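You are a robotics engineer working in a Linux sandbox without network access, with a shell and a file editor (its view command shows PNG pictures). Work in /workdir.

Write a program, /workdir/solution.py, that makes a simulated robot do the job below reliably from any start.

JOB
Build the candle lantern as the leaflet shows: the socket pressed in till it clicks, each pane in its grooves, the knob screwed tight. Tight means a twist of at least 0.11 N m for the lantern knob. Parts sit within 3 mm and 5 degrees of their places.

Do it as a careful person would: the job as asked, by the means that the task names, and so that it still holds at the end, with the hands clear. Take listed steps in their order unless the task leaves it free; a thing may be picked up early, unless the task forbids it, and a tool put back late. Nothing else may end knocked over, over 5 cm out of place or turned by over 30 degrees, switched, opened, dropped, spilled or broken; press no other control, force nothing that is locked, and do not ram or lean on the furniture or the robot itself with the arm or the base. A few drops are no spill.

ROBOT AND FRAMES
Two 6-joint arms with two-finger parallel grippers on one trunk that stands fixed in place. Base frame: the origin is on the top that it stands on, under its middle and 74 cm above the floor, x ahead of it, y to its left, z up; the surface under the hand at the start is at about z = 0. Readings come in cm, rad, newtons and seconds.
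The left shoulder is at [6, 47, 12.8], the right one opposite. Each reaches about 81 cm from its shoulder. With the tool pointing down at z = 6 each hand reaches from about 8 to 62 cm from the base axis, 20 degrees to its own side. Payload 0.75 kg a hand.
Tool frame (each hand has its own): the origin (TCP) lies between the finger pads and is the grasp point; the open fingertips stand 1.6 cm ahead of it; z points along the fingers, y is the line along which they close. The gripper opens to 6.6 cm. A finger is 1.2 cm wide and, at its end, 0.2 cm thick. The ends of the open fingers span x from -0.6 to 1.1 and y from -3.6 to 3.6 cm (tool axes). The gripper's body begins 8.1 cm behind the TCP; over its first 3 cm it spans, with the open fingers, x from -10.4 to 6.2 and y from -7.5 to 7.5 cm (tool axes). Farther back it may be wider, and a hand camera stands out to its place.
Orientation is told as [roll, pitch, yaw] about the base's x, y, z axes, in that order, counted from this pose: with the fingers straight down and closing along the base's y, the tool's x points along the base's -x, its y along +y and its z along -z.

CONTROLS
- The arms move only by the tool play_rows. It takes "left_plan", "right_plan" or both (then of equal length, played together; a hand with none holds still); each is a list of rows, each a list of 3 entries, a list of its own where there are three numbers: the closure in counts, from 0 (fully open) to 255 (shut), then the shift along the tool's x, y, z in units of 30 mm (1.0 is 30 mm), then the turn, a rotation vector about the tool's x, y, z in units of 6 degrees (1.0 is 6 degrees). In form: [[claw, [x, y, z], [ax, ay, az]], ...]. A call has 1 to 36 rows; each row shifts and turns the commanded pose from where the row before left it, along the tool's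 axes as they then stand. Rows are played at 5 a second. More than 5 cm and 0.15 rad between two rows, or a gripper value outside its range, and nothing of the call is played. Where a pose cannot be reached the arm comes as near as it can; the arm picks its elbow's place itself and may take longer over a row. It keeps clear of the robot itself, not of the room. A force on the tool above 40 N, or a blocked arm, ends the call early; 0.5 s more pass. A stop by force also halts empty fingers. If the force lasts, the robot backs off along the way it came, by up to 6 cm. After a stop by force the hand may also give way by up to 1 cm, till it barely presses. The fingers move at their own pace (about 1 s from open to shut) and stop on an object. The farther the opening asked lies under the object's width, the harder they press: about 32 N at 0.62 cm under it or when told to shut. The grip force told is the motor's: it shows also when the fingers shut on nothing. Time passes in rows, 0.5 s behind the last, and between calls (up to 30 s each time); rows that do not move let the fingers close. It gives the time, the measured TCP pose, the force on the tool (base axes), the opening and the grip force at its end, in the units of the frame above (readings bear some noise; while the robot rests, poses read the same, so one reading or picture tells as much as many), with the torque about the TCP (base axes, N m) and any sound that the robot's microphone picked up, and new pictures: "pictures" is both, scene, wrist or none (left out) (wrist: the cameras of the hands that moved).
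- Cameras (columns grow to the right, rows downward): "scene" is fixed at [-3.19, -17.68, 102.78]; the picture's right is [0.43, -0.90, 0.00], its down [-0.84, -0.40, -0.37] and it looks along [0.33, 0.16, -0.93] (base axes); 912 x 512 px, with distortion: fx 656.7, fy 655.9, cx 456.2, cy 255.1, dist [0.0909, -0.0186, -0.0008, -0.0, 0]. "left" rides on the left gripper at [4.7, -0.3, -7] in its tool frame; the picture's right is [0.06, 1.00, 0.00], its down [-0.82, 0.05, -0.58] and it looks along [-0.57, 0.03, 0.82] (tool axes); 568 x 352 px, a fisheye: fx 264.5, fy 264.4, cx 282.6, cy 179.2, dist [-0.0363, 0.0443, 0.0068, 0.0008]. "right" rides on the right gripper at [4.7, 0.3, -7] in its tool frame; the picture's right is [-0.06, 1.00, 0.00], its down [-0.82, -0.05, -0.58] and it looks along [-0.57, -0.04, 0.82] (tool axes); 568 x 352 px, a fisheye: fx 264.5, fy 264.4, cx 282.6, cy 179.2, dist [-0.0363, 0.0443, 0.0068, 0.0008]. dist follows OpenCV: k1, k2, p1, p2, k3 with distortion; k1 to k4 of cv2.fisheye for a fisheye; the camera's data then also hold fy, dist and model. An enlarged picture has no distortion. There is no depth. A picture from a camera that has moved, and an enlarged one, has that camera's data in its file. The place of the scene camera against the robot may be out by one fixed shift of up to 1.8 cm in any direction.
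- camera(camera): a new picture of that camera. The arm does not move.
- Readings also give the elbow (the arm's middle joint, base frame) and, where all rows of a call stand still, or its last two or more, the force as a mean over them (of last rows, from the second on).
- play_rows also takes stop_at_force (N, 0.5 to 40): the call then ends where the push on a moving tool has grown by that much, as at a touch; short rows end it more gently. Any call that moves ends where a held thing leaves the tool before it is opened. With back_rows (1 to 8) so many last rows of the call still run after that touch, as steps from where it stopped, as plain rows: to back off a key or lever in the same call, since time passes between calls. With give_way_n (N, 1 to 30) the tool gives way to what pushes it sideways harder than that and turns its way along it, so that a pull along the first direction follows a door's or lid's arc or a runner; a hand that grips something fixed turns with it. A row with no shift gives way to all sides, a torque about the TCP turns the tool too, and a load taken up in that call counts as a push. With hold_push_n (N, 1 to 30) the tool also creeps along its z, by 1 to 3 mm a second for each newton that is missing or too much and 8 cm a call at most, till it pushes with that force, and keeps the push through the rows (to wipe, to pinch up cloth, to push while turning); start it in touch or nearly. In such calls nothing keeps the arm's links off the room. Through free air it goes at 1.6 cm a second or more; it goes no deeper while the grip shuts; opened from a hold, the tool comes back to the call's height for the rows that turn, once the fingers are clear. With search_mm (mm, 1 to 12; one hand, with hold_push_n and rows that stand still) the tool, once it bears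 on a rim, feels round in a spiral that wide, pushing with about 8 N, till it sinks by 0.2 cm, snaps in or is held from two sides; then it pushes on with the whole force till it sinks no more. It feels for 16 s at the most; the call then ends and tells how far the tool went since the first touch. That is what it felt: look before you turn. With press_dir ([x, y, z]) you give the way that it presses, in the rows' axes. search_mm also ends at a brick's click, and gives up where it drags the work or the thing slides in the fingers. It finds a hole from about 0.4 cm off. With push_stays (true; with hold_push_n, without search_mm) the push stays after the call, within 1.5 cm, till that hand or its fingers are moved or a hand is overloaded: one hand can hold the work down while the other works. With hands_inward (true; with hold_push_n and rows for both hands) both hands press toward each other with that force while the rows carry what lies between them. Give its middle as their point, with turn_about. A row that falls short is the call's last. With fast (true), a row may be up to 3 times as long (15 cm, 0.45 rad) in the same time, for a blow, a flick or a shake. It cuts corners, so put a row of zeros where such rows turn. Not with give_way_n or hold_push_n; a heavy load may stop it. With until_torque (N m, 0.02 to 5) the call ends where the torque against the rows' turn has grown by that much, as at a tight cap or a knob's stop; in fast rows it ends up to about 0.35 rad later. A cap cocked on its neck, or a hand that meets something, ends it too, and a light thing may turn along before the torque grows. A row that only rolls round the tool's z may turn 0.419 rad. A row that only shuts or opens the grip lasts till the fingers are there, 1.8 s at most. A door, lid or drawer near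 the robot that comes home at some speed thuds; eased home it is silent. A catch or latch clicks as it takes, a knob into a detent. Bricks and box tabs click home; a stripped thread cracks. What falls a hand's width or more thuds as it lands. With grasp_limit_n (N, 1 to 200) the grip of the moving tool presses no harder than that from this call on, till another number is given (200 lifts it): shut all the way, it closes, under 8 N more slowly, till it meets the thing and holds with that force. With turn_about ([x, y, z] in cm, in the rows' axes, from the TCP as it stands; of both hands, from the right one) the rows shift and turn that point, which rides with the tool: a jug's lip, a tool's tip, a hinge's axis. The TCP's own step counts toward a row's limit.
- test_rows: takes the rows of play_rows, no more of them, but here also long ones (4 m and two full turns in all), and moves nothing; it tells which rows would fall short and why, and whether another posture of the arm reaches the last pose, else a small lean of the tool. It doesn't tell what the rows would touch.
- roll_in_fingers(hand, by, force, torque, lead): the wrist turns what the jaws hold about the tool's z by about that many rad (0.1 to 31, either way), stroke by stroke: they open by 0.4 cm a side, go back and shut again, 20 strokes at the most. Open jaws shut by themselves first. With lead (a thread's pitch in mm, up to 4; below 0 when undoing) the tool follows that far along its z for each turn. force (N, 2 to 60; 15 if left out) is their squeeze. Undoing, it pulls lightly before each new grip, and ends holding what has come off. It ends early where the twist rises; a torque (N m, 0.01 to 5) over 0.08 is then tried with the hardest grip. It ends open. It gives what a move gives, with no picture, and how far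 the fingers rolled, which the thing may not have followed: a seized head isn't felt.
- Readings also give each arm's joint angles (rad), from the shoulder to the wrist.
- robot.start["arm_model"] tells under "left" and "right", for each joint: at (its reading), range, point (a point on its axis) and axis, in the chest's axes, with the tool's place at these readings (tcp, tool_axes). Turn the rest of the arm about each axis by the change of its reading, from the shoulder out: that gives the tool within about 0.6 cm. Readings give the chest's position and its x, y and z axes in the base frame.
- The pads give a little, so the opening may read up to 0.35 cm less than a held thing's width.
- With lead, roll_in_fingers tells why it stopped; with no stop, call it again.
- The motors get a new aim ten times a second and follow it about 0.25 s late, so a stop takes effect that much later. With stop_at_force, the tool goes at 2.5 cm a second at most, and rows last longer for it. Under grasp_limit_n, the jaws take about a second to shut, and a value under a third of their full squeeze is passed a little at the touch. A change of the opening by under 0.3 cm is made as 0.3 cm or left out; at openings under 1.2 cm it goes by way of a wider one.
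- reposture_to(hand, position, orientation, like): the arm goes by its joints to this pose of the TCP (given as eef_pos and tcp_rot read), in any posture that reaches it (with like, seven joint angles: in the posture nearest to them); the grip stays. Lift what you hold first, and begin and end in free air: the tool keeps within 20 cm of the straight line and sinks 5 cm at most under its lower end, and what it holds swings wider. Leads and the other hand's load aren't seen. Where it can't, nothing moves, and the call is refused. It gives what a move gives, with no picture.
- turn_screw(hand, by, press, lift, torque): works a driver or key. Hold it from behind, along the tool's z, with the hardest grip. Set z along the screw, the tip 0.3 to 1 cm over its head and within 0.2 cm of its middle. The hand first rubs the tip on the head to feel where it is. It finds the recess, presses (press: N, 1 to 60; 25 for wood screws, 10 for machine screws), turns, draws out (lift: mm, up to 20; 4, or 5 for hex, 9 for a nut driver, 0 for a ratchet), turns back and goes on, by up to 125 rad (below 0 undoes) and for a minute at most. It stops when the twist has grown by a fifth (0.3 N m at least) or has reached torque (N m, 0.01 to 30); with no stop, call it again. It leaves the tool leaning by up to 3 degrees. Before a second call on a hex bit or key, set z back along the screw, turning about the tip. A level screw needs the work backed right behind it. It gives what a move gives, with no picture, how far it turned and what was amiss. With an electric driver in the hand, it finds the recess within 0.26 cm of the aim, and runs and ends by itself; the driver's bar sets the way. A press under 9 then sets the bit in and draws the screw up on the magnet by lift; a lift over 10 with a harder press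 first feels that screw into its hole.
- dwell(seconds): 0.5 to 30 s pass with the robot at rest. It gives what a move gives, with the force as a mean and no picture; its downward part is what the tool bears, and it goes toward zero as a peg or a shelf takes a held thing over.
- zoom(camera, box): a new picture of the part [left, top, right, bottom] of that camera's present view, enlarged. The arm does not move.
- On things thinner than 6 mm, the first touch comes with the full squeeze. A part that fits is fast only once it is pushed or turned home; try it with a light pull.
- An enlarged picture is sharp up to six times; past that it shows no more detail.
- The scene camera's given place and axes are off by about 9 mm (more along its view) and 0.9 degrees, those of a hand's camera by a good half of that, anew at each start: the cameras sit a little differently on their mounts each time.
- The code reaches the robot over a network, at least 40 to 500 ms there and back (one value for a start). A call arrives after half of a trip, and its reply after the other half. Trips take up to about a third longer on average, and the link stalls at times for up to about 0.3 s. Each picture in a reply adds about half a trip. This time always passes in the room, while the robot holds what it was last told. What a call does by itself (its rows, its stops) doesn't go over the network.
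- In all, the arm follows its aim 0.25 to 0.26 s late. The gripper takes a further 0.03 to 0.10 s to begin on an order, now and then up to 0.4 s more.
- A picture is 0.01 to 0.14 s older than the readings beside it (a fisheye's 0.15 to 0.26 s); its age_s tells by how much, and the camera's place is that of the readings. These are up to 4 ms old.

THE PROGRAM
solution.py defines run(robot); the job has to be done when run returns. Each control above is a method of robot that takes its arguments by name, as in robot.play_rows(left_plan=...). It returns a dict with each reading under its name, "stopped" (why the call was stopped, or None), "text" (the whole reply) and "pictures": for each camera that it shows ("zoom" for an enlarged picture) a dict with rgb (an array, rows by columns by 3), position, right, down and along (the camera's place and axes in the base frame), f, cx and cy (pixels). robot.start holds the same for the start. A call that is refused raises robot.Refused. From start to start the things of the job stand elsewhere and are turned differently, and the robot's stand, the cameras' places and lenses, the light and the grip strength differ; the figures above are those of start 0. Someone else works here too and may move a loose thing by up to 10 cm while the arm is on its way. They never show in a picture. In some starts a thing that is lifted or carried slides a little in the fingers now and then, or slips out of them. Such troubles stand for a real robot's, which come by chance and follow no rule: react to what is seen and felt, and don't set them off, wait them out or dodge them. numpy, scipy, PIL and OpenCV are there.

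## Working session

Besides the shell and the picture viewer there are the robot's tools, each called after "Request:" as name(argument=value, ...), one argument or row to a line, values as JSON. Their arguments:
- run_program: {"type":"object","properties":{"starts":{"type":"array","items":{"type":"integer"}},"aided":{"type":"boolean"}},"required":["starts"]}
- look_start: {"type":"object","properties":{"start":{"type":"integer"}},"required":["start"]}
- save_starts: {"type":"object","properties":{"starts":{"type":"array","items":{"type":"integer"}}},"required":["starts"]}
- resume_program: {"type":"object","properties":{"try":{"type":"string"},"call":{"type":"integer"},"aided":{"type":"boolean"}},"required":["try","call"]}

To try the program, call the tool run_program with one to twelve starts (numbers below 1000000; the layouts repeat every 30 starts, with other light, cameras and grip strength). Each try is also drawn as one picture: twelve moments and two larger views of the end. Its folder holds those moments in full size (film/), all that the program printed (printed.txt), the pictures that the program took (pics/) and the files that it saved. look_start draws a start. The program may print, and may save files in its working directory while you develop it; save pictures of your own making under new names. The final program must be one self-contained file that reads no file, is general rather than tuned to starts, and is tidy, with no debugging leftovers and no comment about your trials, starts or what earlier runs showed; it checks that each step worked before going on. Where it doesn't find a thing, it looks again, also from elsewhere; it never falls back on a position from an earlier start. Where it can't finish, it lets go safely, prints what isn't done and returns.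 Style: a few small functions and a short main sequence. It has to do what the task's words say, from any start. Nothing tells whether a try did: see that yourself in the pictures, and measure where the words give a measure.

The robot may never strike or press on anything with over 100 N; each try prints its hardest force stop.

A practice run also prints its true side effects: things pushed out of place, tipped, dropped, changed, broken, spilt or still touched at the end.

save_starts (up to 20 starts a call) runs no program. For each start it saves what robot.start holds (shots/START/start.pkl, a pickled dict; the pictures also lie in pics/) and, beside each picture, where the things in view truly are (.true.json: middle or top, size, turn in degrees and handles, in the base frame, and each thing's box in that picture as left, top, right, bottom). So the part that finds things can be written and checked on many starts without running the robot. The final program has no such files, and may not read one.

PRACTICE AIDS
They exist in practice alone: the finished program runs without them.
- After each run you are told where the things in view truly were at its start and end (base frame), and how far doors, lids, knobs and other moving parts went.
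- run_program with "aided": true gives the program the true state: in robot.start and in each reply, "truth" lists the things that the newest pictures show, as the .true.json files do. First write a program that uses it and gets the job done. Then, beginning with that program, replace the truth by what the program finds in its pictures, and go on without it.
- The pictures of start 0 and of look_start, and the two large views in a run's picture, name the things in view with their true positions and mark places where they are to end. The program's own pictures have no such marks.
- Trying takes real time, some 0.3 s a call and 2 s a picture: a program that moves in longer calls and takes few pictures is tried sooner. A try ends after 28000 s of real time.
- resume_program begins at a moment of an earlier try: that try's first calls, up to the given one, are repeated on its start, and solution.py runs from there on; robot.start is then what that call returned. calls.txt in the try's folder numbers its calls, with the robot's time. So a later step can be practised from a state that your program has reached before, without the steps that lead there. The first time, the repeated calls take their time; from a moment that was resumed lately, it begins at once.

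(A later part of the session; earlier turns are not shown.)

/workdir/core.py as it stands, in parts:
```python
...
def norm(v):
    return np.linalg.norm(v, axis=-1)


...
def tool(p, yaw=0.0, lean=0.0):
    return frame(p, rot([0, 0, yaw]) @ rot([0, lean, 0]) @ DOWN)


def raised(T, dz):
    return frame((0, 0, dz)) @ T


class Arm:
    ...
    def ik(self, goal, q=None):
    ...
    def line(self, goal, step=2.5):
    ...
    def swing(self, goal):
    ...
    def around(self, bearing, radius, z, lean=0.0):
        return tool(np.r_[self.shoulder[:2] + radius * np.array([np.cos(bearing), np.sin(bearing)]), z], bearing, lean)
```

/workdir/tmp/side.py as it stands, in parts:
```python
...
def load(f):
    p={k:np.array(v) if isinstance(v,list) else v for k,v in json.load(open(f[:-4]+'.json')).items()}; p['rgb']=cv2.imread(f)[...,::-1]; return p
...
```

```bash
cd /workdir && cat dev.py && cat tmp/fit0.py && cat tmp/mont.py && cat tmp/lay2.py
```

```text
import numpy as np, cv2, os, time, pickle
from scipy.spatial.transform import Rotation as Rot
R0=np.diag([-1.,1,-1])
def pose(r,h): return np.array(r[h+'_eef_pos']), Rot.from_euler('xyz',r[h+'_tcp_rot']).as_matrix()@R0
def rows(p,R,p1,R1,claw=0,step=3):
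    rv=Rot.from_matrix(R.T@R1).as_rotvec(); n=int(max(1,np.ceil(np.linalg.norm(p1-p)/step),np.ceil(np.linalg.norm(rv)/0.14)))
    out=[]
    for i in range(n):
        out.append([claw,list(R.T@(p1-p)/n/3),list(rv/n/np.radians(6))]); R=R@Rot.from_rotvec(rv/n).as_matrix()
    return out
def ori(yaw=0,pitch=0,roll=0): return Rot.from_euler('xyz',[roll,pitch,yaw],degrees=True).as_matrix()@R0
def proj(pic,P):
    d=np.atleast_2d(P)-pic['position']; x,y,z=d@pic['right'],d@pic['down'],d@pic['along']
    if pic.get('model')=='fisheye':
        r=np.hypot(x,y); t=np.arctan2(r,z); k=pic['dist']; td=t*(1+k[0]*t**2+k[1]*t**4+k[2]*t**6+k[3]*t**8)
        x,y=x*td/r,y*td/r
    else:
        x,y=x/z,y/z
        if 'dist' in pic:
            k=pic['dist']; r2=x*x+y*y; s=1+k[0]*r2+k[1]*r2**2+k[4]*r2**3
            x,y=x*s+2*k[2]*x*y+k[3]*(r2+2*x*x),y*s+k[2]*(r2+2*y*y)+2*k[3]*x*y
    return np.c_[pic['f']*x+pic['cx'],pic.get('fy',pic['f'])*y+pic['cy']]
class B:
    def __init__(s,robot): s.robot=robot; s.r=robot.start
    def go(s,h,p1,R1,claw=0,step=3,**kw):
        p,R=pose(s.r,h); rr=rows(p,R,np.array(p1,float),R1,claw,step)
        while rr:
            s.r=s.robot.play_rows(**{h+'_plan':rr[:36]},**kw); rr=rr[36:]
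        print(h,'go',np.round(p1,2),'->',s.r[h+'_eef_pos'],s.r[h+'_tcp_rot'],s.r[h+'_wrist_force'],s.r['stopped'])
        return s.r
    def zoom_at(s,cam,P,w):
        pic=s.robot.camera(camera=cam)['pictures'][cam]
        u,v=proj(pic,np.array(P,float))[0]; H,W=pic['rgb'].shape[:2]; u=np.clip(u,w,W-w); v=np.clip(v,w*.62,H-w*.62)
        return s.robot.zoom(camera=cam,box=[int(np.clip(x,0,m)) for x,m in zip([u-w,v-w*.62,u+w,v+w*.62],[W,H,W,H])])
import sys; sys.path.insert(0,'/workdir')
from dev import *
from scipy.spatial import ConvexHull
np.set_printoptions(linewidth=200,suppress=True,precision=2)
def T_(R=np.eye(3),p=(0,0,0)):
    T=np.eye(4);T[:3,:3]=R;T[:3,3]=p;return T
def camT(pic):
    U,_,V=np.linalg.svd(np.c_[pic['right'],pic['down'],pic['along']]); return T_(U@V,pic['position'])
def ap(T,P): return P@T[:3,:3].T+T[:3,3]
def px(pic,X): return X[:,:2]/X[:,2:]*pic['f']+[pic['cx'],pic['cy']]
def ex(d): return T_(Rot.from_rotvec(d[3:]).as_matrix(),d[:3])
def sil(eye,h=5.6,H=2.2,n=30):
    P=[];N=[];Tn=[]
    for k in range(4):
        Rk=Rot.from_euler('z',90*k,degrees=True).as_matrix(); s=np.linspace(-h+.6,h-.6,n)
        z=0.0 if (Rk.T@eye)[0]>h else H
        P.append(np.c_[np.full(n,h),s,np.full(n,z)]@Rk.T); N.append(np.tile(Rk[:,0],(n,1))); Tn.append(np.tile(Rk[:,1],(n,1)))
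    return np.vstack(P),np.vstack(N),np.vstack(Tn)
def fitbase(pic,T):
    L=np.log(pic['rgb'].astype(np.float32)+8); F=cv2.GaussianBlur(L[...,2]-L[...,0],(0,0),1)
    dark=cv2.dilate((cv2.blur(pic['rgb'],(5,5)).max(2)<48).astype(np.uint8),np.ones((9,9)))
    for rng in (70,40,15,6,4,4):
        P,N,Tn=sil(np.linalg.inv(T)[:3,3]); u=px(pic,ap(T,P)); t=px(pic,ap(T,P+Tn*.01))-u; t/=np.linalg.norm(t,axis=1)[:,None]
        n=np.c_[t[:,1],-t[:,0]]; n*=np.sign(((px(pic,ap(T,P+N*.01))-u)*n).sum(1))[:,None]
        s=np.arange(-rng,rng+1); g=(u[:,None]+s[None,:,None]*n[:,None]).astype(np.float32)
        pr=cv2.remap(F,g[...,0],g[...,1],cv2.INTER_LINEAR,borderMode=cv2.BORDER_REPLICATE); dk=cv2.remap(dark,g[...,0],g[...,1],cv2.INTER_NEAREST,borderValue=1)
        d=-np.gradient(pr,axis=1)*(1-dk); i=np.clip(d.argmax(1),1,2*rng-1); k=np.arange(len(P)); a,b,c=d[k,i-1],d[k,i],d[k,i+1]
        off=s[i]+np.clip(.5*(a-c)/np.minimum(a-2*b+c,-1e-6),-.5,.5); ok=b>0.1; tgt=u+off[:,None]*n
        for it in range(8):
            f=lambda T:((px(pic,ap(T,P))-tgt)*n).sum(1)
            r=f(T); J=np.array([(f(T@ex(e*1e-4))-r)/1e-4 for e in np.eye(6)]).T
            w=ok/(1+(r/(rng/8))**2); A=J.T@(J*w[:,None])+np.diag([1,1,1,100,100,100])*(rng/8)**2
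            T=T@ex(-np.linalg.solve(A,J.T@(w*r)))
    return T,np.median(abs(r[ok])),ok.sum(),np.sqrt(np.diag(np.linalg.inv(A)))
if __name__=='__main__':
    V=pickle.load(open('runs/008_start0/views.pkl','rb'))
    B0=T_(Rot.from_euler('z',154,degrees=True).as_matrix(),[18.2,2.6,0]); out=[]
    for (tag,p,R,r),pic in V:
        C=camT(pic); T,res,n,sd=fitbase(pic,np.linalg.inv(C)@B0)
        Ct=B0@np.linalg.inv(T); pm,Rm=pose(r,'left'); H=T_(Rm,pm); Ht=Ct@np.linalg.inv(C)@H
        print('%.2f %3d'%(res,n),'pos',pm,'yaw %4.0f'%np.degrees(r['left_tcp_rot'][2]),'dp',Ht[:3,3]-pm,'drot',np.degrees(Rot.from_matrix(Ht[:3,:3]@Rm.T).as_rotvec()),'tool',Rm.T@(Ht[:3,3]-pm))
        out.append((r,C,Ct))
        if len(out) in(1,2,7,10,15,20):
            B=np.array([[1/40,0,-7],[0,-1/40,7],[0,0,0],[0,0,1]]); gx,gy=np.meshgrid((np.arange(560)-279.5)/40,(279.5-np.arange(560))/40)
            g=px(pic,ap(T,np.c_[gx.ravel(),gy.ravel(),np.full(gx.size,2.2)])).reshape(560,560,2).astype(np.float32)
            im=cv2.remap(pic['rgb'],g[...,0],g[...,1],cv2.INTER_CUBIC); cv2.imwrite('tmp/rect%02d.png'%len(out),im[...,::-1])
    pickle.dump(out,open('tmp/cal0.pkl','wb'))
import sys,cv2,numpy as np
def mont(files,out,cols=2,scale=1.0,label=True):
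    ims=[cv2.imread(f) for f in files]
    h=max(i.shape[0] for i in ims); w=max(i.shape[1] for i in ims)
    rows=(len(ims)+cols-1)//cols
    M=np.zeros((rows*h,cols*w,3),np.uint8)
    for k,(f,i) in enumerate(zip(files,ims)):
        if label: cv2.putText(i,f.split('/')[-1][:-4],(5,15),0,0.5,(0,255,255),1)
        M[k//cols*h:k//cols*h+i.shape[0],k%cols*w:k%cols*w+i.shape[1]]=i
    if scale!=1: M=cv2.resize(M,None,fx=scale,fy=scale,interpolation=cv2.INTER_AREA if scale<1 else cv2.INTER_CUBIC)
    cv2.imwrite(out,M)
if __name__=='__main__':
    mont(sys.argv[4:],sys.argv[1],int(sys.argv[2]),float(sys.argv[3]))
import json,pickle,numpy as np,cv2
N=['lantern base','candle socket','votive candle','crown frame','lantern roof','copper cowl','lantern knob','lantern leaflet','grooved post','amber pane','wick bridge']
print(N)
others=set()
for s in range(30):
    th={}
    for c in ['scene','left','right']:
        for t in json.load(open(f'shots/{s}/pics/000_{c}.true.json'))['things']:
            th[(t['name'],tuple(t['centre']))]=t
            others.add((t['name'],tuple(t['size'])))
    st=pickle.load(open(f'shots/{s}/start.pkl','rb'))
    o=[]
    for n in N:
        l=sorted([t for k,t in th.items() if k[0]==n],key=lambda t:t['centre'][1])
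        o.append('%5.1f,%5.1f'%tuple(l[0]['centre'][:2]) if l else '     -     ')
    print('%2d'%s,'|'.join(o),np.round(st['pictures']['scene']['position']).astype(int))
print(sorted(others))
```

```bash
cd /workdir && python tmp/lay2.py; python -c "
import pickle
s=pickle.load(open('shots/0/start.pkl','rb'))
print(s['arm_model']['left'])
print(s['arm_model']['right'])
print({k:(v if k!='rgb' else v.shape) for k,v in s['pictures']['left'].items()})
"; cat shots/0/pics/000_scene.true.json | head -c 1500
```

```text
['lantern base', 'candle socket', 'votive candle', 'crown frame', 'lantern roof', 'copper cowl', 'lantern knob', 'lantern leaflet', 'grooved post', 'amber pane', 'wick bridge']
 0  18.2,  2.6| 30.5, -2.6| 35.5,  5.1| 23.9,-26.3| 24.3,-43.8| 43.4,-26.4| 37.2, -7.0|     -     | 25.5, 20.1| 38.5, 20.0| 34.5, 59.0 [ -3 -18 103]
 1  48.2,-49.8| 23.7, -6.0| 39.0, -6.4| 32.9,-21.3| 21.4,-59.9| 19.5,-24.2| 16.4,-14.4| 60.0,-15.7| 25.5,  5.1| 38.5,  5.0|     -      [-14 -38 133]
 2  13.4,-10.7| 21.2,  9.3| 14.3, 15.8| 26.3,-31.1| 24.2,-52.2| 30.0,  1.3| 31.5,-11.3| 50.9, -8.5| 20.5, 15.1| 33.5, 15.0|     -      [-26  -9 138]
 3  30.7,-12.0| 24.0,  4.3| 33.2, 38.6| 11.5,-14.1| 24.4,-38.7| 33.5,-28.5|  9.3,-32.8| 55.3, -6.4| 20.5, 20.1| 33.5, 20.0|     -      [  2 -10 104]
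 4  22.2,-14.4| 41.7,  8.0| 34.4, -3.2| -0.7,-27.3| 27.7,-54.4| 39.5,-21.3| 34.2,-34.0| 56.2,-18.8| 20.5,  5.1| 33.5,  5.0|     -      [-10  -9  99]
 5  18.6,-13.2| 41.2, -2.3| 27.8, 34.6| 33.8,-37.8| 58.5,-35.0| 37.0,-16.7| 21.3,-26.8| 57.5,  0.4| 25.5, 15.1| 38.5, 15.0|     -      [-48 139  66]
 6  34.8, -6.7| 21.7,-13.4| 11.0, -9.4| 21.2,-31.5| 28.0,-50.0| 21.5, -2.3| 38.8,-32.8| 54.6,-10.6| 20.5, 15.1| 33.5, 15.0|     -      [ -6  -9 104]
 7  15.8,-21.0| 14.6, 14.8| 29.6, -5.2| 22.5,-39.7| 39.4,-53.7| 31.9,-19.4| 55.4,-52.0| 61.0,-19.5| 25.5,  0.1| 38.5,  0.0|     -      [-11 -32 102]
 8  30.3,-16.0| 13.1,-16.7| 26.2, -3.4| 25.1,-32.1| 21.5,-57.0| 37.0,-49.2| 11.0,-23.0| 56.1,-25.7| 20.5,  5.1| 33.5,  5.0|     -      [-13 -27 136]
 9  17.4, -5.7| 13.5, 33.3| 14.6, 16.9| 34.9, -5.2| 24.8,-47.9| 35.4,-35.3| 45.5,-49.1| 55.4,-10.9| 20.5, 10.1| 33.5, 10.0|     -      [-17 -35 140]
10  21.5,  0.2|  4.6, 21.8| 28.5, 15.0| 24.1,-24.0| 26.6,-39.3| 37.7,-15.6| 45.4,-29.8| 55.0, -1.0| 20.5, 20.1| 33.5, 20.0|     -      [-10 -43 128]
11  20.0,  0.3| 27.1, 13.0| 10.4, 25.6| 25.9,-20.0|  6.5,-30.4| 32.5,-36.3| 38.2,-15.8| 55.0, -7.3| 20.5, 25.1| 33.5, 25.0|     -      [-46  51  41]
12  27.3, -4.8| 23.0,-18.1| -1.2, 24.4|  9.3,-20.2| 31.7,-42.4| 30.8,-23.3| 38.6, -9.5| 53.3,-14.5| 20.5, 15.1| 33.5, 15.0|     -      [-14  25 131]
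13  26.0, -0.5| 25.6, 13.6|  1.2, 34.3| 21.2,-18.4| 23.3,-36.5| 37.9,-20.0| 32.5,-14.2| 55.4,  4.8| 20.5, 20.1| 33.5, 20.0|     -      [-26   9 134]
14  36.1, -4.8| 20.5, 29.9| 16.4, -3.7| 23.0,-27.1| 35.4,-54.5| 36.9,-26.3| 43.7,-16.4| 62.3,-10.1| 25.5, 10.1| 38.5, 10.0|     -      [-16 -42 135]
15  33.4, -7.4| 11.3, 19.7| 20.9, -2.8|  8.7,-24.2| 39.3,-22.5| 52.9,-34.7| 32.9,-37.0| 57.7, -7.2| 20.5, 15.1| 33.5, 15.0|     -      [-11 -24 136]
16  34.8, -7.1| 31.0,  9.4| 22.9, -2.3| 31.0,-25.3| 22.2,-40.3| 44.4,-26.4| 54.7,-34.7| 61.5, -9.6| 25.5, 20.1| 38.5, 20.0|     -      [  4 -25  99]
17  20.0,-11.1| 34.1, -0.6| 39.5,-20.0| 18.8,-29.3| 45.9,-53.2| 43.0, -5.1| 31.9,-10.6| 58.5,-18.5| 25.5, 10.1| 38.5, 10.0|     -      [ -2  -2 107]
18  25.9,  5.9| 40.6,  2.9| 41.1, -4.2| 13.6,-15.1| 28.8,-34.0| 40.9,-40.4| 37.2,-13.4| 58.7,  3.5| 25.5, 20.1| 38.5, 20.0|     -      [ -1 -12 103]
19  27.4,  6.3| 41.3, -0.6| 37.5,-20.7| 19.8,-18.3| 24.0,-38.1| 57.4,-31.3| 41.8,-27.8| 61.1, -2.1| 25.5, 20.1| 38.5, 20.0|     -      [  0  -3 100]
20  25.2,-12.1| 59.4, 22.1| 41.0, -2.8| 27.6,-28.1| 30.0,-50.5| 40.6,  6.3| 44.8,-31.7| 60.1, -7.8| 25.5, 15.1| 38.5, 15.0|     -      [ -4 -15 102]
21  19.7,-14.5| 16.7, 28.7| 33.7, -5.5| 50.5,-45.6| 31.1,-38.8| 37.3,-25.8| 20.0,-41.4| 58.4,-13.0| 25.5, 10.1| 38.5, 10.0|     -      [-10   0 108]
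22  16.3,-25.6|  7.6, 17.8| 13.7, 11.2| 34.9,-34.3| 23.9,-52.4| 31.2,-13.6| 35.7,-51.1| 56.3,-16.8| 20.5,  5.1| 33.5,  5.0|     -      [-16 -36 134]
23  31.2,  7.5| 16.8,  6.4| 12.4, 19.5| 28.6,-11.4| 23.3,-27.6| 34.2,-37.2| 42.2,-19.9| 57.2, -4.3| 25.5, 25.1| 38.5, 25.0|     -      [12 81 50]
24  27.9,  1.7| 30.7, 39.3| 34.7, 13.6| 33.2,-16.3| 46.2,-36.5| 19.2,-41.6| 13.7,-19.0| 59.2,  0.8| 25.5, 20.1| 38.5, 20.0|     -      [ -9  -2 140]
25  26.1,-12.3| 11.8, 24.1| 42.3, 14.6|  3.3,-19.7| 29.7,-45.7| 24.5,-24.7| 49.2,-44.4| 53.0,-13.7| 20.5,  5.1| 33.5,  5.0|     -      [-13  10 134]
26  34.2,  2.9| 17.7, -4.3| 12.8, 31.1| 27.2,-19.6| 21.1,-40.5| 39.1,-25.0| 42.5,-32.1| 60.7, -9.1| 25.5, 20.1| 38.5, 20.0|     -      [-10 -29 133]
27  34.3,  8.4| 19.8, 13.7| 29.7, 41.0| 13.3,-23.1| 43.7,-41.9| 28.8, -8.6| 25.1,-15.2| 54.8, -7.8| 25.5, 20.1| 38.5, 20.0|     -      [ -1   0 110]
28  31.8,-10.8| 33.3,  8.7| 36.4,-23.1| 17.4,-27.5| 27.7,-43.6| 33.1,-31.6| 12.9, -7.3| 57.0, -9.0| 25.5, 15.1| 38.5, 15.0|     -      [-17  13 129]
29  16.4,-12.4|  8.2,  6.5| 44.0, 13.7| 20.2,-26.8| 35.9,-46.2| 38.9,-22.8| 32.6,-33.0| 55.2,-26.0| 20.5,  5.1| 33.5,  5.0|     -      [  3 -16 103]
[('amber pane', (7.1, 0.3, 7.8)), ('candle socket', (4.2, 4.2, 2.6)), ('copper cowl', (5.0, 5.0, 1.6)), ('crown frame', (11.2, 11.2, 1.8)), ('grooved post', (1.6, 1.6, 10.0)), ('lantern base', (11.2, 11.2, 2.2)), ('lantern knob', (2.6, 2.6, 2.3)), ('lantern leaflet', (42.0, 19.3, 26.5)), ('lantern roof', (10.4, 10.4, 6.8)), ('votive candle', (3.6, 3.6, 5.7)), ('wick bridge', (22.2, 1.8, 1.6))]
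{'at': [0.36914, -0.02286, 0.0, 1.44374, 0.00017, 1.73643, 0.36617], 'range': [[-3.05433, 3.05433], [-1.81514, 1.22173], [0.0, 0.0], [0.03491, 3.10669], [-3.05433, 3.05433], [-1.8326, 2.19911], [-3.05433, 3.05433]], 'point': [[6.0, 47.0, -4.8], [6.0, 47.0, 0.0], [6.0, 47.0, 0.0], [10.91, 45.1, 30.13], [29.36, 37.97, 33.12], [38.58, 34.4, 34.61], [38.43, 34.46, 24.14]], 'axis': [[0.0, 0.0, -1.0], [0.3607, 0.9327, 0.0], [0.0, 0.0, 0.0], [0.3607, 0.9327, 0.0], [-0.9222, 0.3567, -0.1493], [0.3608, 0.9327, -0.0001], [0.0147, -0.0056, 0.9999]], 'slides': [False, False, False, False, False, False, False], 'tcp': [38.29, 34.51, 14.64], 'tool_axes': [[-0.9999, 0.0021, 0.0139], [0.0022, 1.0, 0.0055], [-0.0139, 0.0056, -0.9999]]}
{'at': [1.08978, 0.61715, 0.0, 0.51505, 0.0014, 2.0265, 1.08472], 'range': [[-3.05433, 3.05433], [-1.81514, 1.22173], [0.0, 0.0], [0.03491, 3.10669], [-3.05433, 3.05433], [-1.8326, 2.19911], [-3.05433, 3.05433]], 'point': [[6.0, -47.0, -4.8], [6.0, -47.0, 0.0], [6.0, -47.0, 0.0], [16.28, -27.3, 21.02], [24.66, -11.25, 29.52], [28.85, -3.23, 33.76], [28.76, -3.38, 23.29]], 'axis': [[0.0, 0.0, 1.0], [-0.8865, 0.4627, 0.0], [0.0, 0.0, 0.0], [-0.8865, 0.4627, 0.0], [0.4189, 0.8026, 0.4247], [-0.8868, 0.4622, 0.0013], [-0.009, -0.0146, -0.9999]], 'slides': [False, False, False, False, False, False, False], 'tcp': [28.68, -3.52, 13.79], 'tool_axes': [[-1.0, -0.0047, 0.0083], [-0.0048, 0.9999, -0.0145], [-0.0082, -0.0146, -0.9999]]}
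{'position': array([33.68, 34.03, 34.45]), 'right': array([-0.0574,  0.9983,  0.0061]), 'down': array([0.8245, 0.044 , 0.564 ]), 'along': array([ 0.5629,  0.0374, -0.8257]), 'f': 264.5, 'cx': 282.6, 'cy': 179.2, 'fy': 264.4, 'dist': array([-0.0363,  0.0443,  0.0068,  0.0008]), 'model': 'fisheye', 'age_s': 0.226, 'rgb': (352, 568, 3)}
{"time_s": 0.0, "things": [{"name": "lantern base", "centre": [18.2, 2.6, 1.1], "size": [11.2, 11.2, 2.2], "yaw": 154.0, "tilt": 0, "foot_top_z": [0.0, 2.2], "box": [351, 265, 449, 361]}, {"name": "votive candle", "centre": [35.5, 5.1, 2.9], "size": [3.6, 3.6, 5.7], "yaw": -1.0, "tilt": 0, "foot_top_z": [0.0, 5.7], "box": [424, 199, 447, 230]}, {"name": "grooved post", "centre": [25.5, 33.9, 5.5], "size": [1.6, 1.6, 10.0], "yaw": 90.0, "tilt": 0, "foot_top_z": [0.5, 10.5], "box": [235, 163, 264, 198]}, {"name": "amber pane", "centre": [38.5, 33.8, 4.4], "size": [7.1, 0.3, 7.8], "yaw": 0.0, "tilt": 2, "foot_top_z": [0.5, 8.3], "box": [278, 97, 308, 149]}, {"name": "grooved post", "centre": [25.5, 29.3, 5.5], "size": [1.6, 1.6, 10.0], "yaw": 90.0, "tilt": 0, "foot_top_z": [0.5, 10.5], "box": [260, 175, 287, 209]}, {"name": "amber pane", "centre": [38.5, 29.4, 4.4], "size": [7.1, 0.3, 7.8], "yaw": 0.0, "tilt": 2, "foot_top_z": [0.5, 8.3], "box": [300, 107, 331, 158]}, {"name": "grooved post", "centre": [25.5, 24.7, 5.5], "size": [1.6, 1.6, 10.0], "yaw": 90.0, "tilt": 0, "foot_top_z": [0.5, 10.5], "box": [285, 187, 311, 221]}, {"name": "amber pane", "centre": [38.5, 24.8, 4.4], "size": [7.1, 0.3, 7.8], "yaw": 0.0, "tilt": 2, "foot_top_z": [0.5, 8.3], "box": [325, 118, 354, 170]}, {"name": "grooved post", "centre": [25.5, 20.1, 5.5], "size": [1.6, 1.6, 10.0], "yaw": 90.0, "tilt": 0, "foot_top_z": [0.5, 10.5], "box": [311, 198, 335, 233]}, {"name":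 "amber pane", "centre": [38.5, 20
```

View /workdir/start0/pics/000_scene.png

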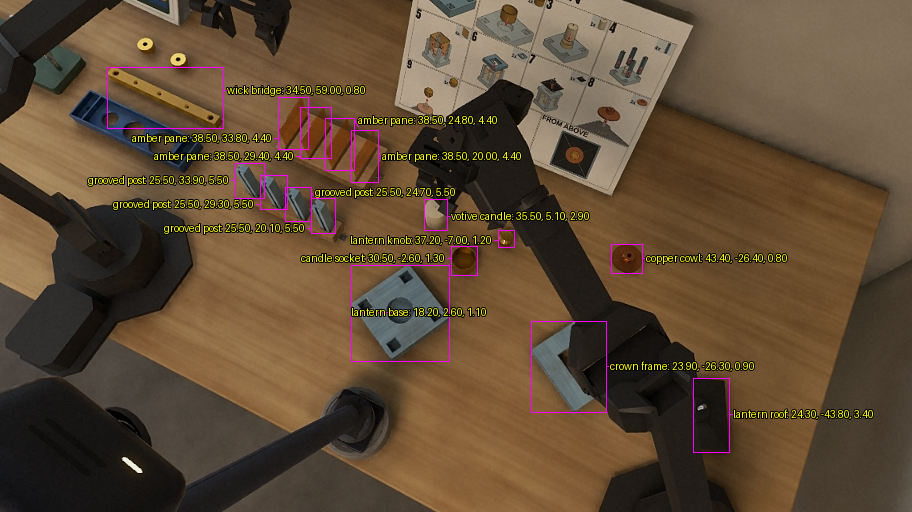

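```bash
cd /workdir && cat > tmp/reach.py <<'E'
import sys; sys.path.insert(0,'/workdir')
from core import *
import pickle,types
np.set_printoptions(precision=2,suppress=True)
rb=types.SimpleNamespace(start=pickle.load(open('shots/0/start.pkl','rb')))
A=Arm(rb,'left')
for lean in (0,10,20,-15):
  print('lean',lean)
  for z in (1,6,12,18,22,26,30,34,38):
    ok=[r for r in range(4,75) if A.ik(A.around(-1,r,z,np.radians(lean))) is not None]
    print('  z',z,(min(ok),max(ok),len(ok)) if ok else None)
for s in range(0,30,3):
    st=pickle.load(open(f'shots/{s}/start.pkl','rb')); print(s,st['left_eef_pos'],st['right_eef_pos'],st['chest position'],st['arm_model']['left']['point'][1])
E
python tmp/reach.py; python tmp/mont.py tmp/a.png 2 1 start0/pics/000_left.png shots/0/pics/000_right.png runs/009_start11/pics/082*.png runs/009_start11/pics/091*.png
```

```text
lean 0
  z 1 (4, 59, 56)
  z 6 (4, 59, 56)
  z 12 (4, 57, 54)
  z 18 (4, 55, 52)
  z 22 (4, 53, 50)
  z 26 (4, 50, 47)
  z 30 (4, 47, 44)
  z 34 (7, 43, 37)
  z 38 (14, 36, 23)
lean 10
  z 1 (4, 56, 53)
  z 6 (4, 55, 52)
  z 12 (4, 54, 51)
  z 18 (4, 51, 48)
  z 22 (4, 49, 46)
  z 26 (4, 46, 43)
  z 30 (6, 42, 37)
  z 34 (13, 34, 22)
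  z 38 None
lean 20
  z 1 (4, 53, 50)
  z 6 (4, 52, 49)
  z 12 (4, 50, 47)
  z 18 (4, 47, 44)
  z 22 (4, 44, 41)
  z 26 (5, 40, 36)
  z 30 (12, 33, 22)
  z 34 None
  z 38 None
lean -15
  z 1 (8, 65, 58)
  z 6 (4, 64, 61)
  z 12 (4, 62, 59)
  z 18 (4, 60, 57)
  z 22 (4, 58, 55)
  z 26 (4, 56, 53)
  z 30 (4, 53, 50)
  z 34 (4, 50, 47)
  z 38 (4, 46, 43)
0 [38.29, 34.51, 27.42] [28.69, -3.51, 26.6] [-0.02, -0.0, 12.79] [6.0, 47.0, 0.0]
3 [30.68, 17.63, 28.15] [34.54, -7.16, 21.38] [0.01, -0.0, 12.78] [6.0, 47.0, 0.0]
6 [35.25, 22.4, 24.37] [28.86, -2.27, 25.55] [-0.0, 0.01, 12.79] [6.0, 47.0, 0.0]
9 [30.76, 17.36, 24.32] [32.38, -13.96, 26.87] [0.0, -0.0, 12.81] [6.0, 47.0, 0.0]
12 [35.29, 22.27, 21.48] [28.57, -4.04, 23.38] [-0.01, 0.01, 12.81] [6.0, 47.0, 0.0]
15 [32.0, 14.79, 21.55] [34.03, -9.29, 24.73] [0.03, -0.0, 12.8] [6.0, 47.0, 0.0]
18 [29.74, 19.11, 26.96] [34.92, -5.11, 21.37] [-0.01, 0.0, 12.81] [6.0, 47.0, 0.0]
21 [33.2, 11.89, 26.29] [32.55, -13.65, 21.52] [-0.0, -0.02, 12.79] [6.0, 47.0, 0.0]
24 [35.79, 21.37, 21.55] [35.02, -4.55, 21.39] [0.0, 0.0, 12.8] [6.0, 47.0, 0.0]
27 [38.46, 38.17, 27.54] [28.86, -1.15, 21.39] [0.01, -0.0, 12.81] [6.0, 47.0, 0.0]
```

View /workdir/tmp/a.png

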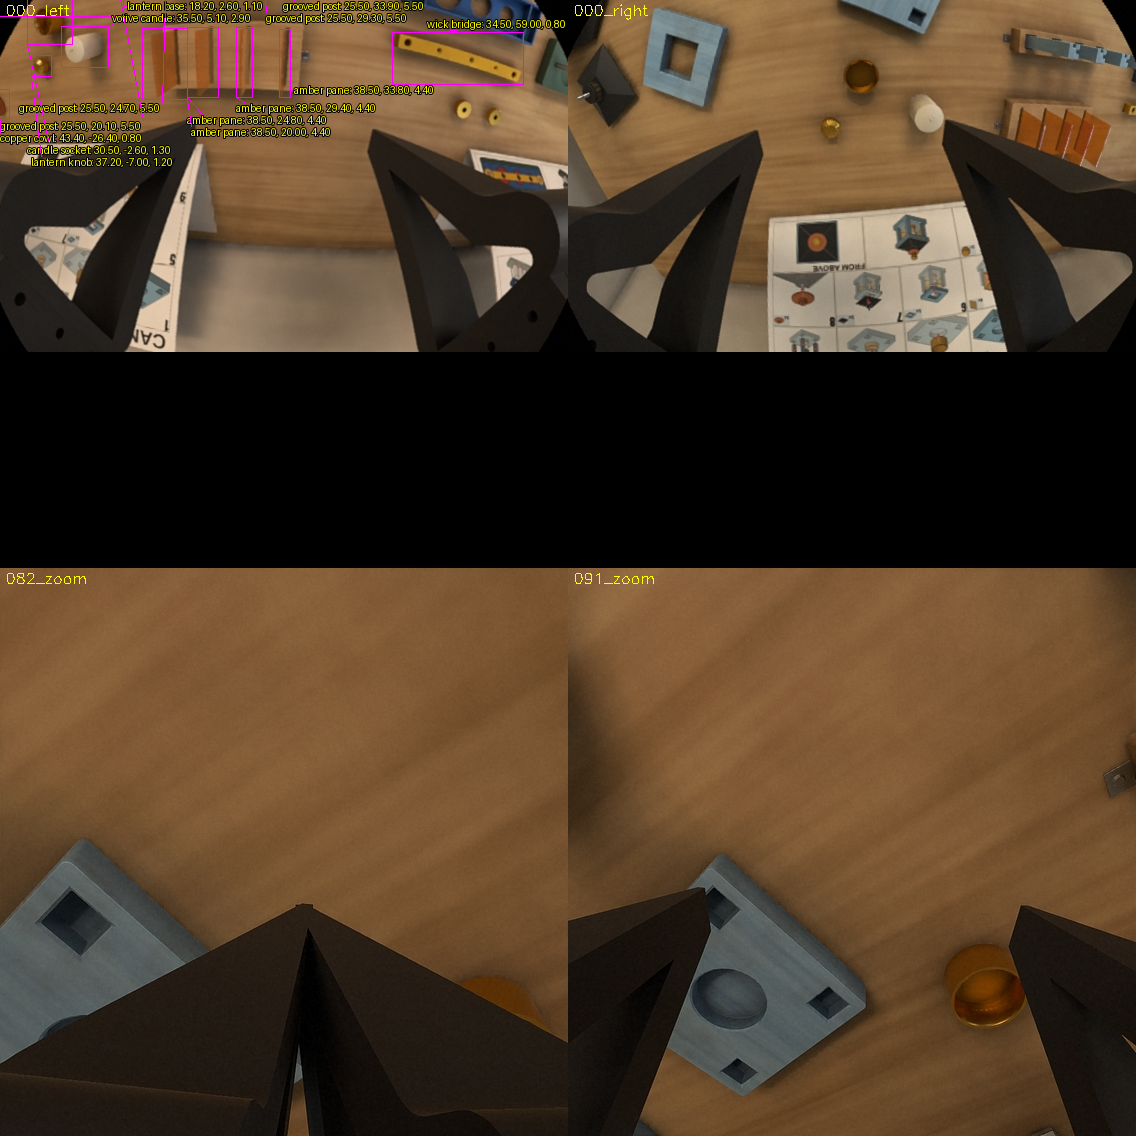

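```bash
cd /workdir
cat > solution.py <<'E'
import sys; sys.path.insert(0,'/workdir')
from core import *
import pickle
SCAN={'right':[(26,-62),(26,-51),(26,-40),(26,-29),(26,-18)],'left':[(26,42),(26,31),(26,20),(26,9)]}
def run(robot):
    L,R=Arm(robot,'left'),Arm(robot,'right'); out=[]; truth={}
    def shot(A,tag,zoom=None):
        r=robot.zoom(camera=A.name,box=zoom) if zoom else robot.camera(camera=A.name)
        for t in r.get('truth',[]): truth[(t['name'],tuple(t['centre']))]=t
        out.append((A.name,tag,A.q,A.T,r['pictures']['zoom' if zoom else A.name]))
    def side(A): return 1 if A is R else -1
    def park(A): A.swing(tool((26,-55*side(A),30),side(A)*np.pi/2))
    park(L)
    for A in (R,L):
        for p in SCAN[A.name]:
            A.swing(tool((*p,32),side(A)*np.pi/2)); shot(A,'scan')
        park(A)
    T=sorted(truth.values(),key=lambda t:t['centre'][1]); seen=set()
    for A in (R,L):
        for t in T:
            c=np.array(t['centre']); n=t['name']
            if n in seen or n in('lantern leaflet','wick bridge') or (c[1]>-2)!=(A is L): continue
            seen.add(n); d=c[:2]-A.shoulder[:2]; yaw=np.arctan2(d[1],d[0]); top=t['foot_top_z'][1]
            if n in('grooved post','amber pane'): yaw=0 if n=='grooved post' else -0.3
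            for h in (18,7):
                G=tool((*c[:2],top+h),yaw)
                for k in range(20):
                    if A.ik(G) is not None: break
                    G[:2,3]-=d/norm(d)
                if h==18: A.swing(G)
                else: A.line(G)
                shot(A,(n,h),[159,0,409,250])
            A.line(raised(A.T,max(0,22-A.T[2,3])) if A.ik(raised(A.T,max(0,22-A.T[2,3]))) is not None else raised(A.T,5))
        park(A)
    pickle.dump((out,T),open('scan.pkl','wb'))
E
cat > tmp/dry.py <<'E'
import sys; sys.path.insert(0,'/workdir')
from core import *
import pickle,types
from solution import SCAN
rb=types.SimpleNamespace(start=pickle.load(open('shots/0/start.pkl','rb')))
for n,s in(('right',1),('left',-1)):
    A=Arm(rb,n)
    for p in SCAN[n]+[(26,-55*s)]: print(n,p,A.ik(tool((*p,32),s*np.pi/2)))
E
python tmp/dry.py
```

```text
right (26, -62) [-6.42447817e-01 -3.16153637e-01  1.58872301e+00 -6.02496081e-04
  1.86853214e+00 -2.21434692e+00]
right (26, -51) [-1.96380331e-01 -4.60302485e-01  1.70341029e+00 -7.69427216e-04
  1.89830593e+00 -1.76834919e+00]
right (26, -40) [ 3.37184341e-01 -4.35499957e-01  1.68524701e+00 -7.51728642e-04
  1.89208036e+00 -1.23477444e+00]
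right (26, -29) [ 7.32918232e-01 -2.54824366e-01  1.53323307e+00 -5.89561073e-04
  1.86368943e+00 -8.38974185e-01]
right (26, -18) [ 9.67002607e-01  2.61452064e-02  1.22790737e+00 -4.53911234e-04
  1.88817118e+00 -6.04860412e-01]
right (26, -55) [-3.79420670e-01 -4.24795711e-01  1.67720680e+00 -7.19085769e-04
  1.88886651e+00 -1.95136725e+00]
left (26, 42) [ 2.45724676e-01 -4.53256446e-01  1.69822170e+00 -7.29815582e-04
  1.89677775e+00 -1.32616623e+00]
left (26, 31) [ 6.74908813e-01 -2.96122450e-01  1.57096122e+00 -5.78546748e-04
  1.86721803e+00 -8.96914986e-01]
left (26, 20) [ 9.33195654e-01 -3.15020476e-02  1.29736989e+00 -4.29140129e-04
  1.87633916e+00 -6.38588886e-01]
left (26, 9) [ 1.08621330e+00  3.53469299e-01  7.65606807e-01 -3.33863040e-04
  2.02320074e+00 -4.85600176e-01]
left (26, 55) [-3.79176582e-01 -4.24816285e-01  1.67712986e+00 -6.72065629e-04
  1.88893653e+00 -1.95104357e+00]
```

Request:
run_program(
  starts=[1,5],
  aided=true,
)

```text
start 1: the program ran to its end; ended at 167 s after 75 calls; force stops 0; side effects: none; picture: runs/013_start1/film.png
truly, at the start (base frame, cm): lantern base middle [48.2, -49.8, 1.1], turned -88.0 degrees; votive candle middle [39.0, -6.4, 2.9], turned 11.0 degrees; grooved post middle [25.5, 18.9, 5.5], turned 90.0 degrees; amber pane middle [38.5, 18.8, 4.4], turned 0.0 degrees; grooved post middle [25.5, 14.3, 5.5], turned 90.0 degrees; amber pane middle [38.5, 14.4, 4.4], turned 0.0 degrees; grooved post middle [25.5, 9.7, 5.5], turned 90.0 degrees; amber pane middle [38.5, 9.8, 4.4], turned 0.0 degrees; grooved post middle [25.5, 5.1, 5.5], turned 90.0 degrees; amber pane middle [38.5, 5.0, 4.4], turned 0.0 degrees; crown frame middle [32.9, -21.3, 0.9], turned -152.0 degrees;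 lantern roof middle [21.4, -59.9, 3.4], turned 9.0 degrees; copper cowl middle [19.5, -24.2, 0.8], turned -115.0 degrees; candle socket middle [23.7, -6.0, 1.3], turned -11.0 degrees; lantern knob middle [16.4, -14.4, 1.2], turned 37.0 degrees; lantern leaflet middle [60.0, -15.7, 13.3], turned -86.0 degrees
truly, at the end (base frame, cm): lantern base middle [48.2, -49.8, 1.1], turned -88.0 degrees; votive candle middle [39.0, -6.4, 2.9], turned 11.0 degrees; grooved post middle [25.5, 18.9, 5.5], turned 90.0 degrees; amber pane middle [38.5, 18.8, 4.4], turned 0.0 degrees; grooved post middle [25.5, 14.3, 5.5], turned 90.0 degrees; amber pane middle [38.5, 14.4, 4.4], turned 0.0 degrees; grooved post middle [25.5, 9.7, 5.5], turned 90.0 degrees; amber pane middle [38.5, 9.8, 4.4], turned 0.0 degrees; grooved post middle [25.5, 5.1, 5.5], turned 90.0 degrees; amber pane middle [38.5, 5.0, 4.4], turned 0.0 degrees; crown frame middle [32.9, -21.3, 0.9], turned -152.0 degrees; lantern roof middle [21.4, -59.9, 3.4], turned 9.0 degrees; copper cowl middle [19.5, -24.2, 0.8], turned -115.0 degrees; candle socket middle [23.7, -6.0, 1.3], turned -11.0 degrees; lantern knob middle [16.4, -14.4, 1.2], turned 37.0 degrees; pouring pan middle [26.5, 44.0, 1.1], turned -90.0 degrees

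start 5: the program crashed; ended at 98 s after 51 calls; force stops 0; side effects: none; picture: runs/013_start5/film.png
truly, at the start (base frame, cm): lantern base middle [18.6, -13.2, 1.1], turned -173.0 degrees; votive candle middle [27.8, 34.6, 2.9], turned 137.0 degrees; grooved post middle [25.5, 28.9, 5.5], turned 90.0 degrees; amber pane middle [38.5, 28.8, 4.4], turned 0.0 degrees; grooved post middle [25.5, 24.3, 5.5], turned 90.0 degrees; amber pane middle [38.5, 24.4, 4.4], turned 0.0 degrees; grooved post middle [25.5, 19.7, 5.5], turned 90.0 degrees; amber pane middle [38.5, 19.8, 4.4], turned 0.0 degrees; grooved post middle [25.5, 15.1, 5.5], turned 90.0 degrees; amber pane middle [38.5, 15.0, 4.4], turned 0.0 degrees; crown frame middle [33.8, -37.8, 0.9], turned 157.0 degrees; lantern roof middle [58.5, -35.0, 3.4], turned 93.0 degrees; copper cowl middle [37.0, -16.7, 0.8], turned 6.0 degrees; candle socket middle [41.2, -2.3, 1.3], turned -170.0 degrees; lantern knob middle [21.3, -26.8, 1.2], turned 92.0 degrees; lantern leaflet middle [57.5, 0.4, 13.3], turned -89.0 degrees
truly, at the end (base frame, cm): lantern base middle [18.6, -13.2, 1.1], turned -173.0 degrees; votive candle middle [27.8, 34.6, 2.9], turned 137.0 degrees; grooved post middle [25.5, 28.9, 5.5], turned 90.0 degrees; amber pane middle [38.5, 28.8, 4.4], turned 0.0 degrees; grooved post middle [25.5, 24.3, 5.5], turned 90.0 degrees; amber pane middle [38.5, 24.4, 4.4], turned 0.0 degrees; grooved post middle [25.5, 19.7, 5.5], turned 90.0 degrees; amber pane middle [38.5, 19.8, 4.4], turned 0.0 degrees; grooved post middle [25.5, 15.1, 5.5], turned 90.0 degrees; amber pane middle [38.5, 15.0, 4.4], turned 0.0 degrees; crown frame middle [33.8, -37.8, 0.9], turned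 157.0 degrees; lantern roof middle [58.5, -35.0, 3.4], turned 93.0 degrees; copper cowl middle [37.0, -16.7, 0.8], turned 6.0 degrees; candle socket middle [41.2, -2.3, 1.3], turned -170.0 degrees; lantern knob middle [21.3, -26.8, 1.2], turned 92.0 degrees; lantern leaflet middle [57.5, 0.4, 13.3], turned -89.0 degrees
Traceback (most recent call last):
  File "solution.py", line 33, in run
    A.line(raised(A.T,max(0,22-A.T[2,3])) if A.ik(raised(A.T,max(0,22-A.T[2,3]))) is not None else raised(A.T,5))
    ~~~~~~^^^^^^^^^^^^^^^^^^^^^^^^^^^^^^^^^^^^^^^^^^^^^^^^^^^^^^^^^^^^^^^^^^^^^^^^^^^^^^^^^^^^^^^^^^^^^^^^^^^^^^^
  File "/workdir/core.py", line 134, in line
    raise RuntimeError("out of reach")
RuntimeError: out of reach
```

```bash
cd /workdir && ls runs/013_start1/pics | grep png | tr '\n' ' '; python tmp/mont.py tmp/a.png 3 0.8 $(ls runs/013_start1/pics/*_right.png runs/013_start1/pics/*_left.png | grep -v 000_ | sort);  python tmp/mont.py tmp/b.png 6 0.5 $(ls runs/013_start1/pics/*zoom.png)
```

```text
000_left.png 000_right.png 000_scene.png 006_right.png 008_right.png 011_right.png 013_right.png 016_right.png 020_left.png 023_left.png 025_left.png 028_left.png 033_zoom.png 035_zoom.png 039_zoom.png 042_zoom.png 046_zoom.png 048_zoom.png 052_zoom.png 055_zoom.png 059_zoom.png 061_zoom.png 065_zoom.png 068_zoom.png 072_zoom.png 074_zoom.png 081_zoom.png 083_zoom.png 087_zoom.png 089_zoom.png 093_zoom.png 095_zoom.png 
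```

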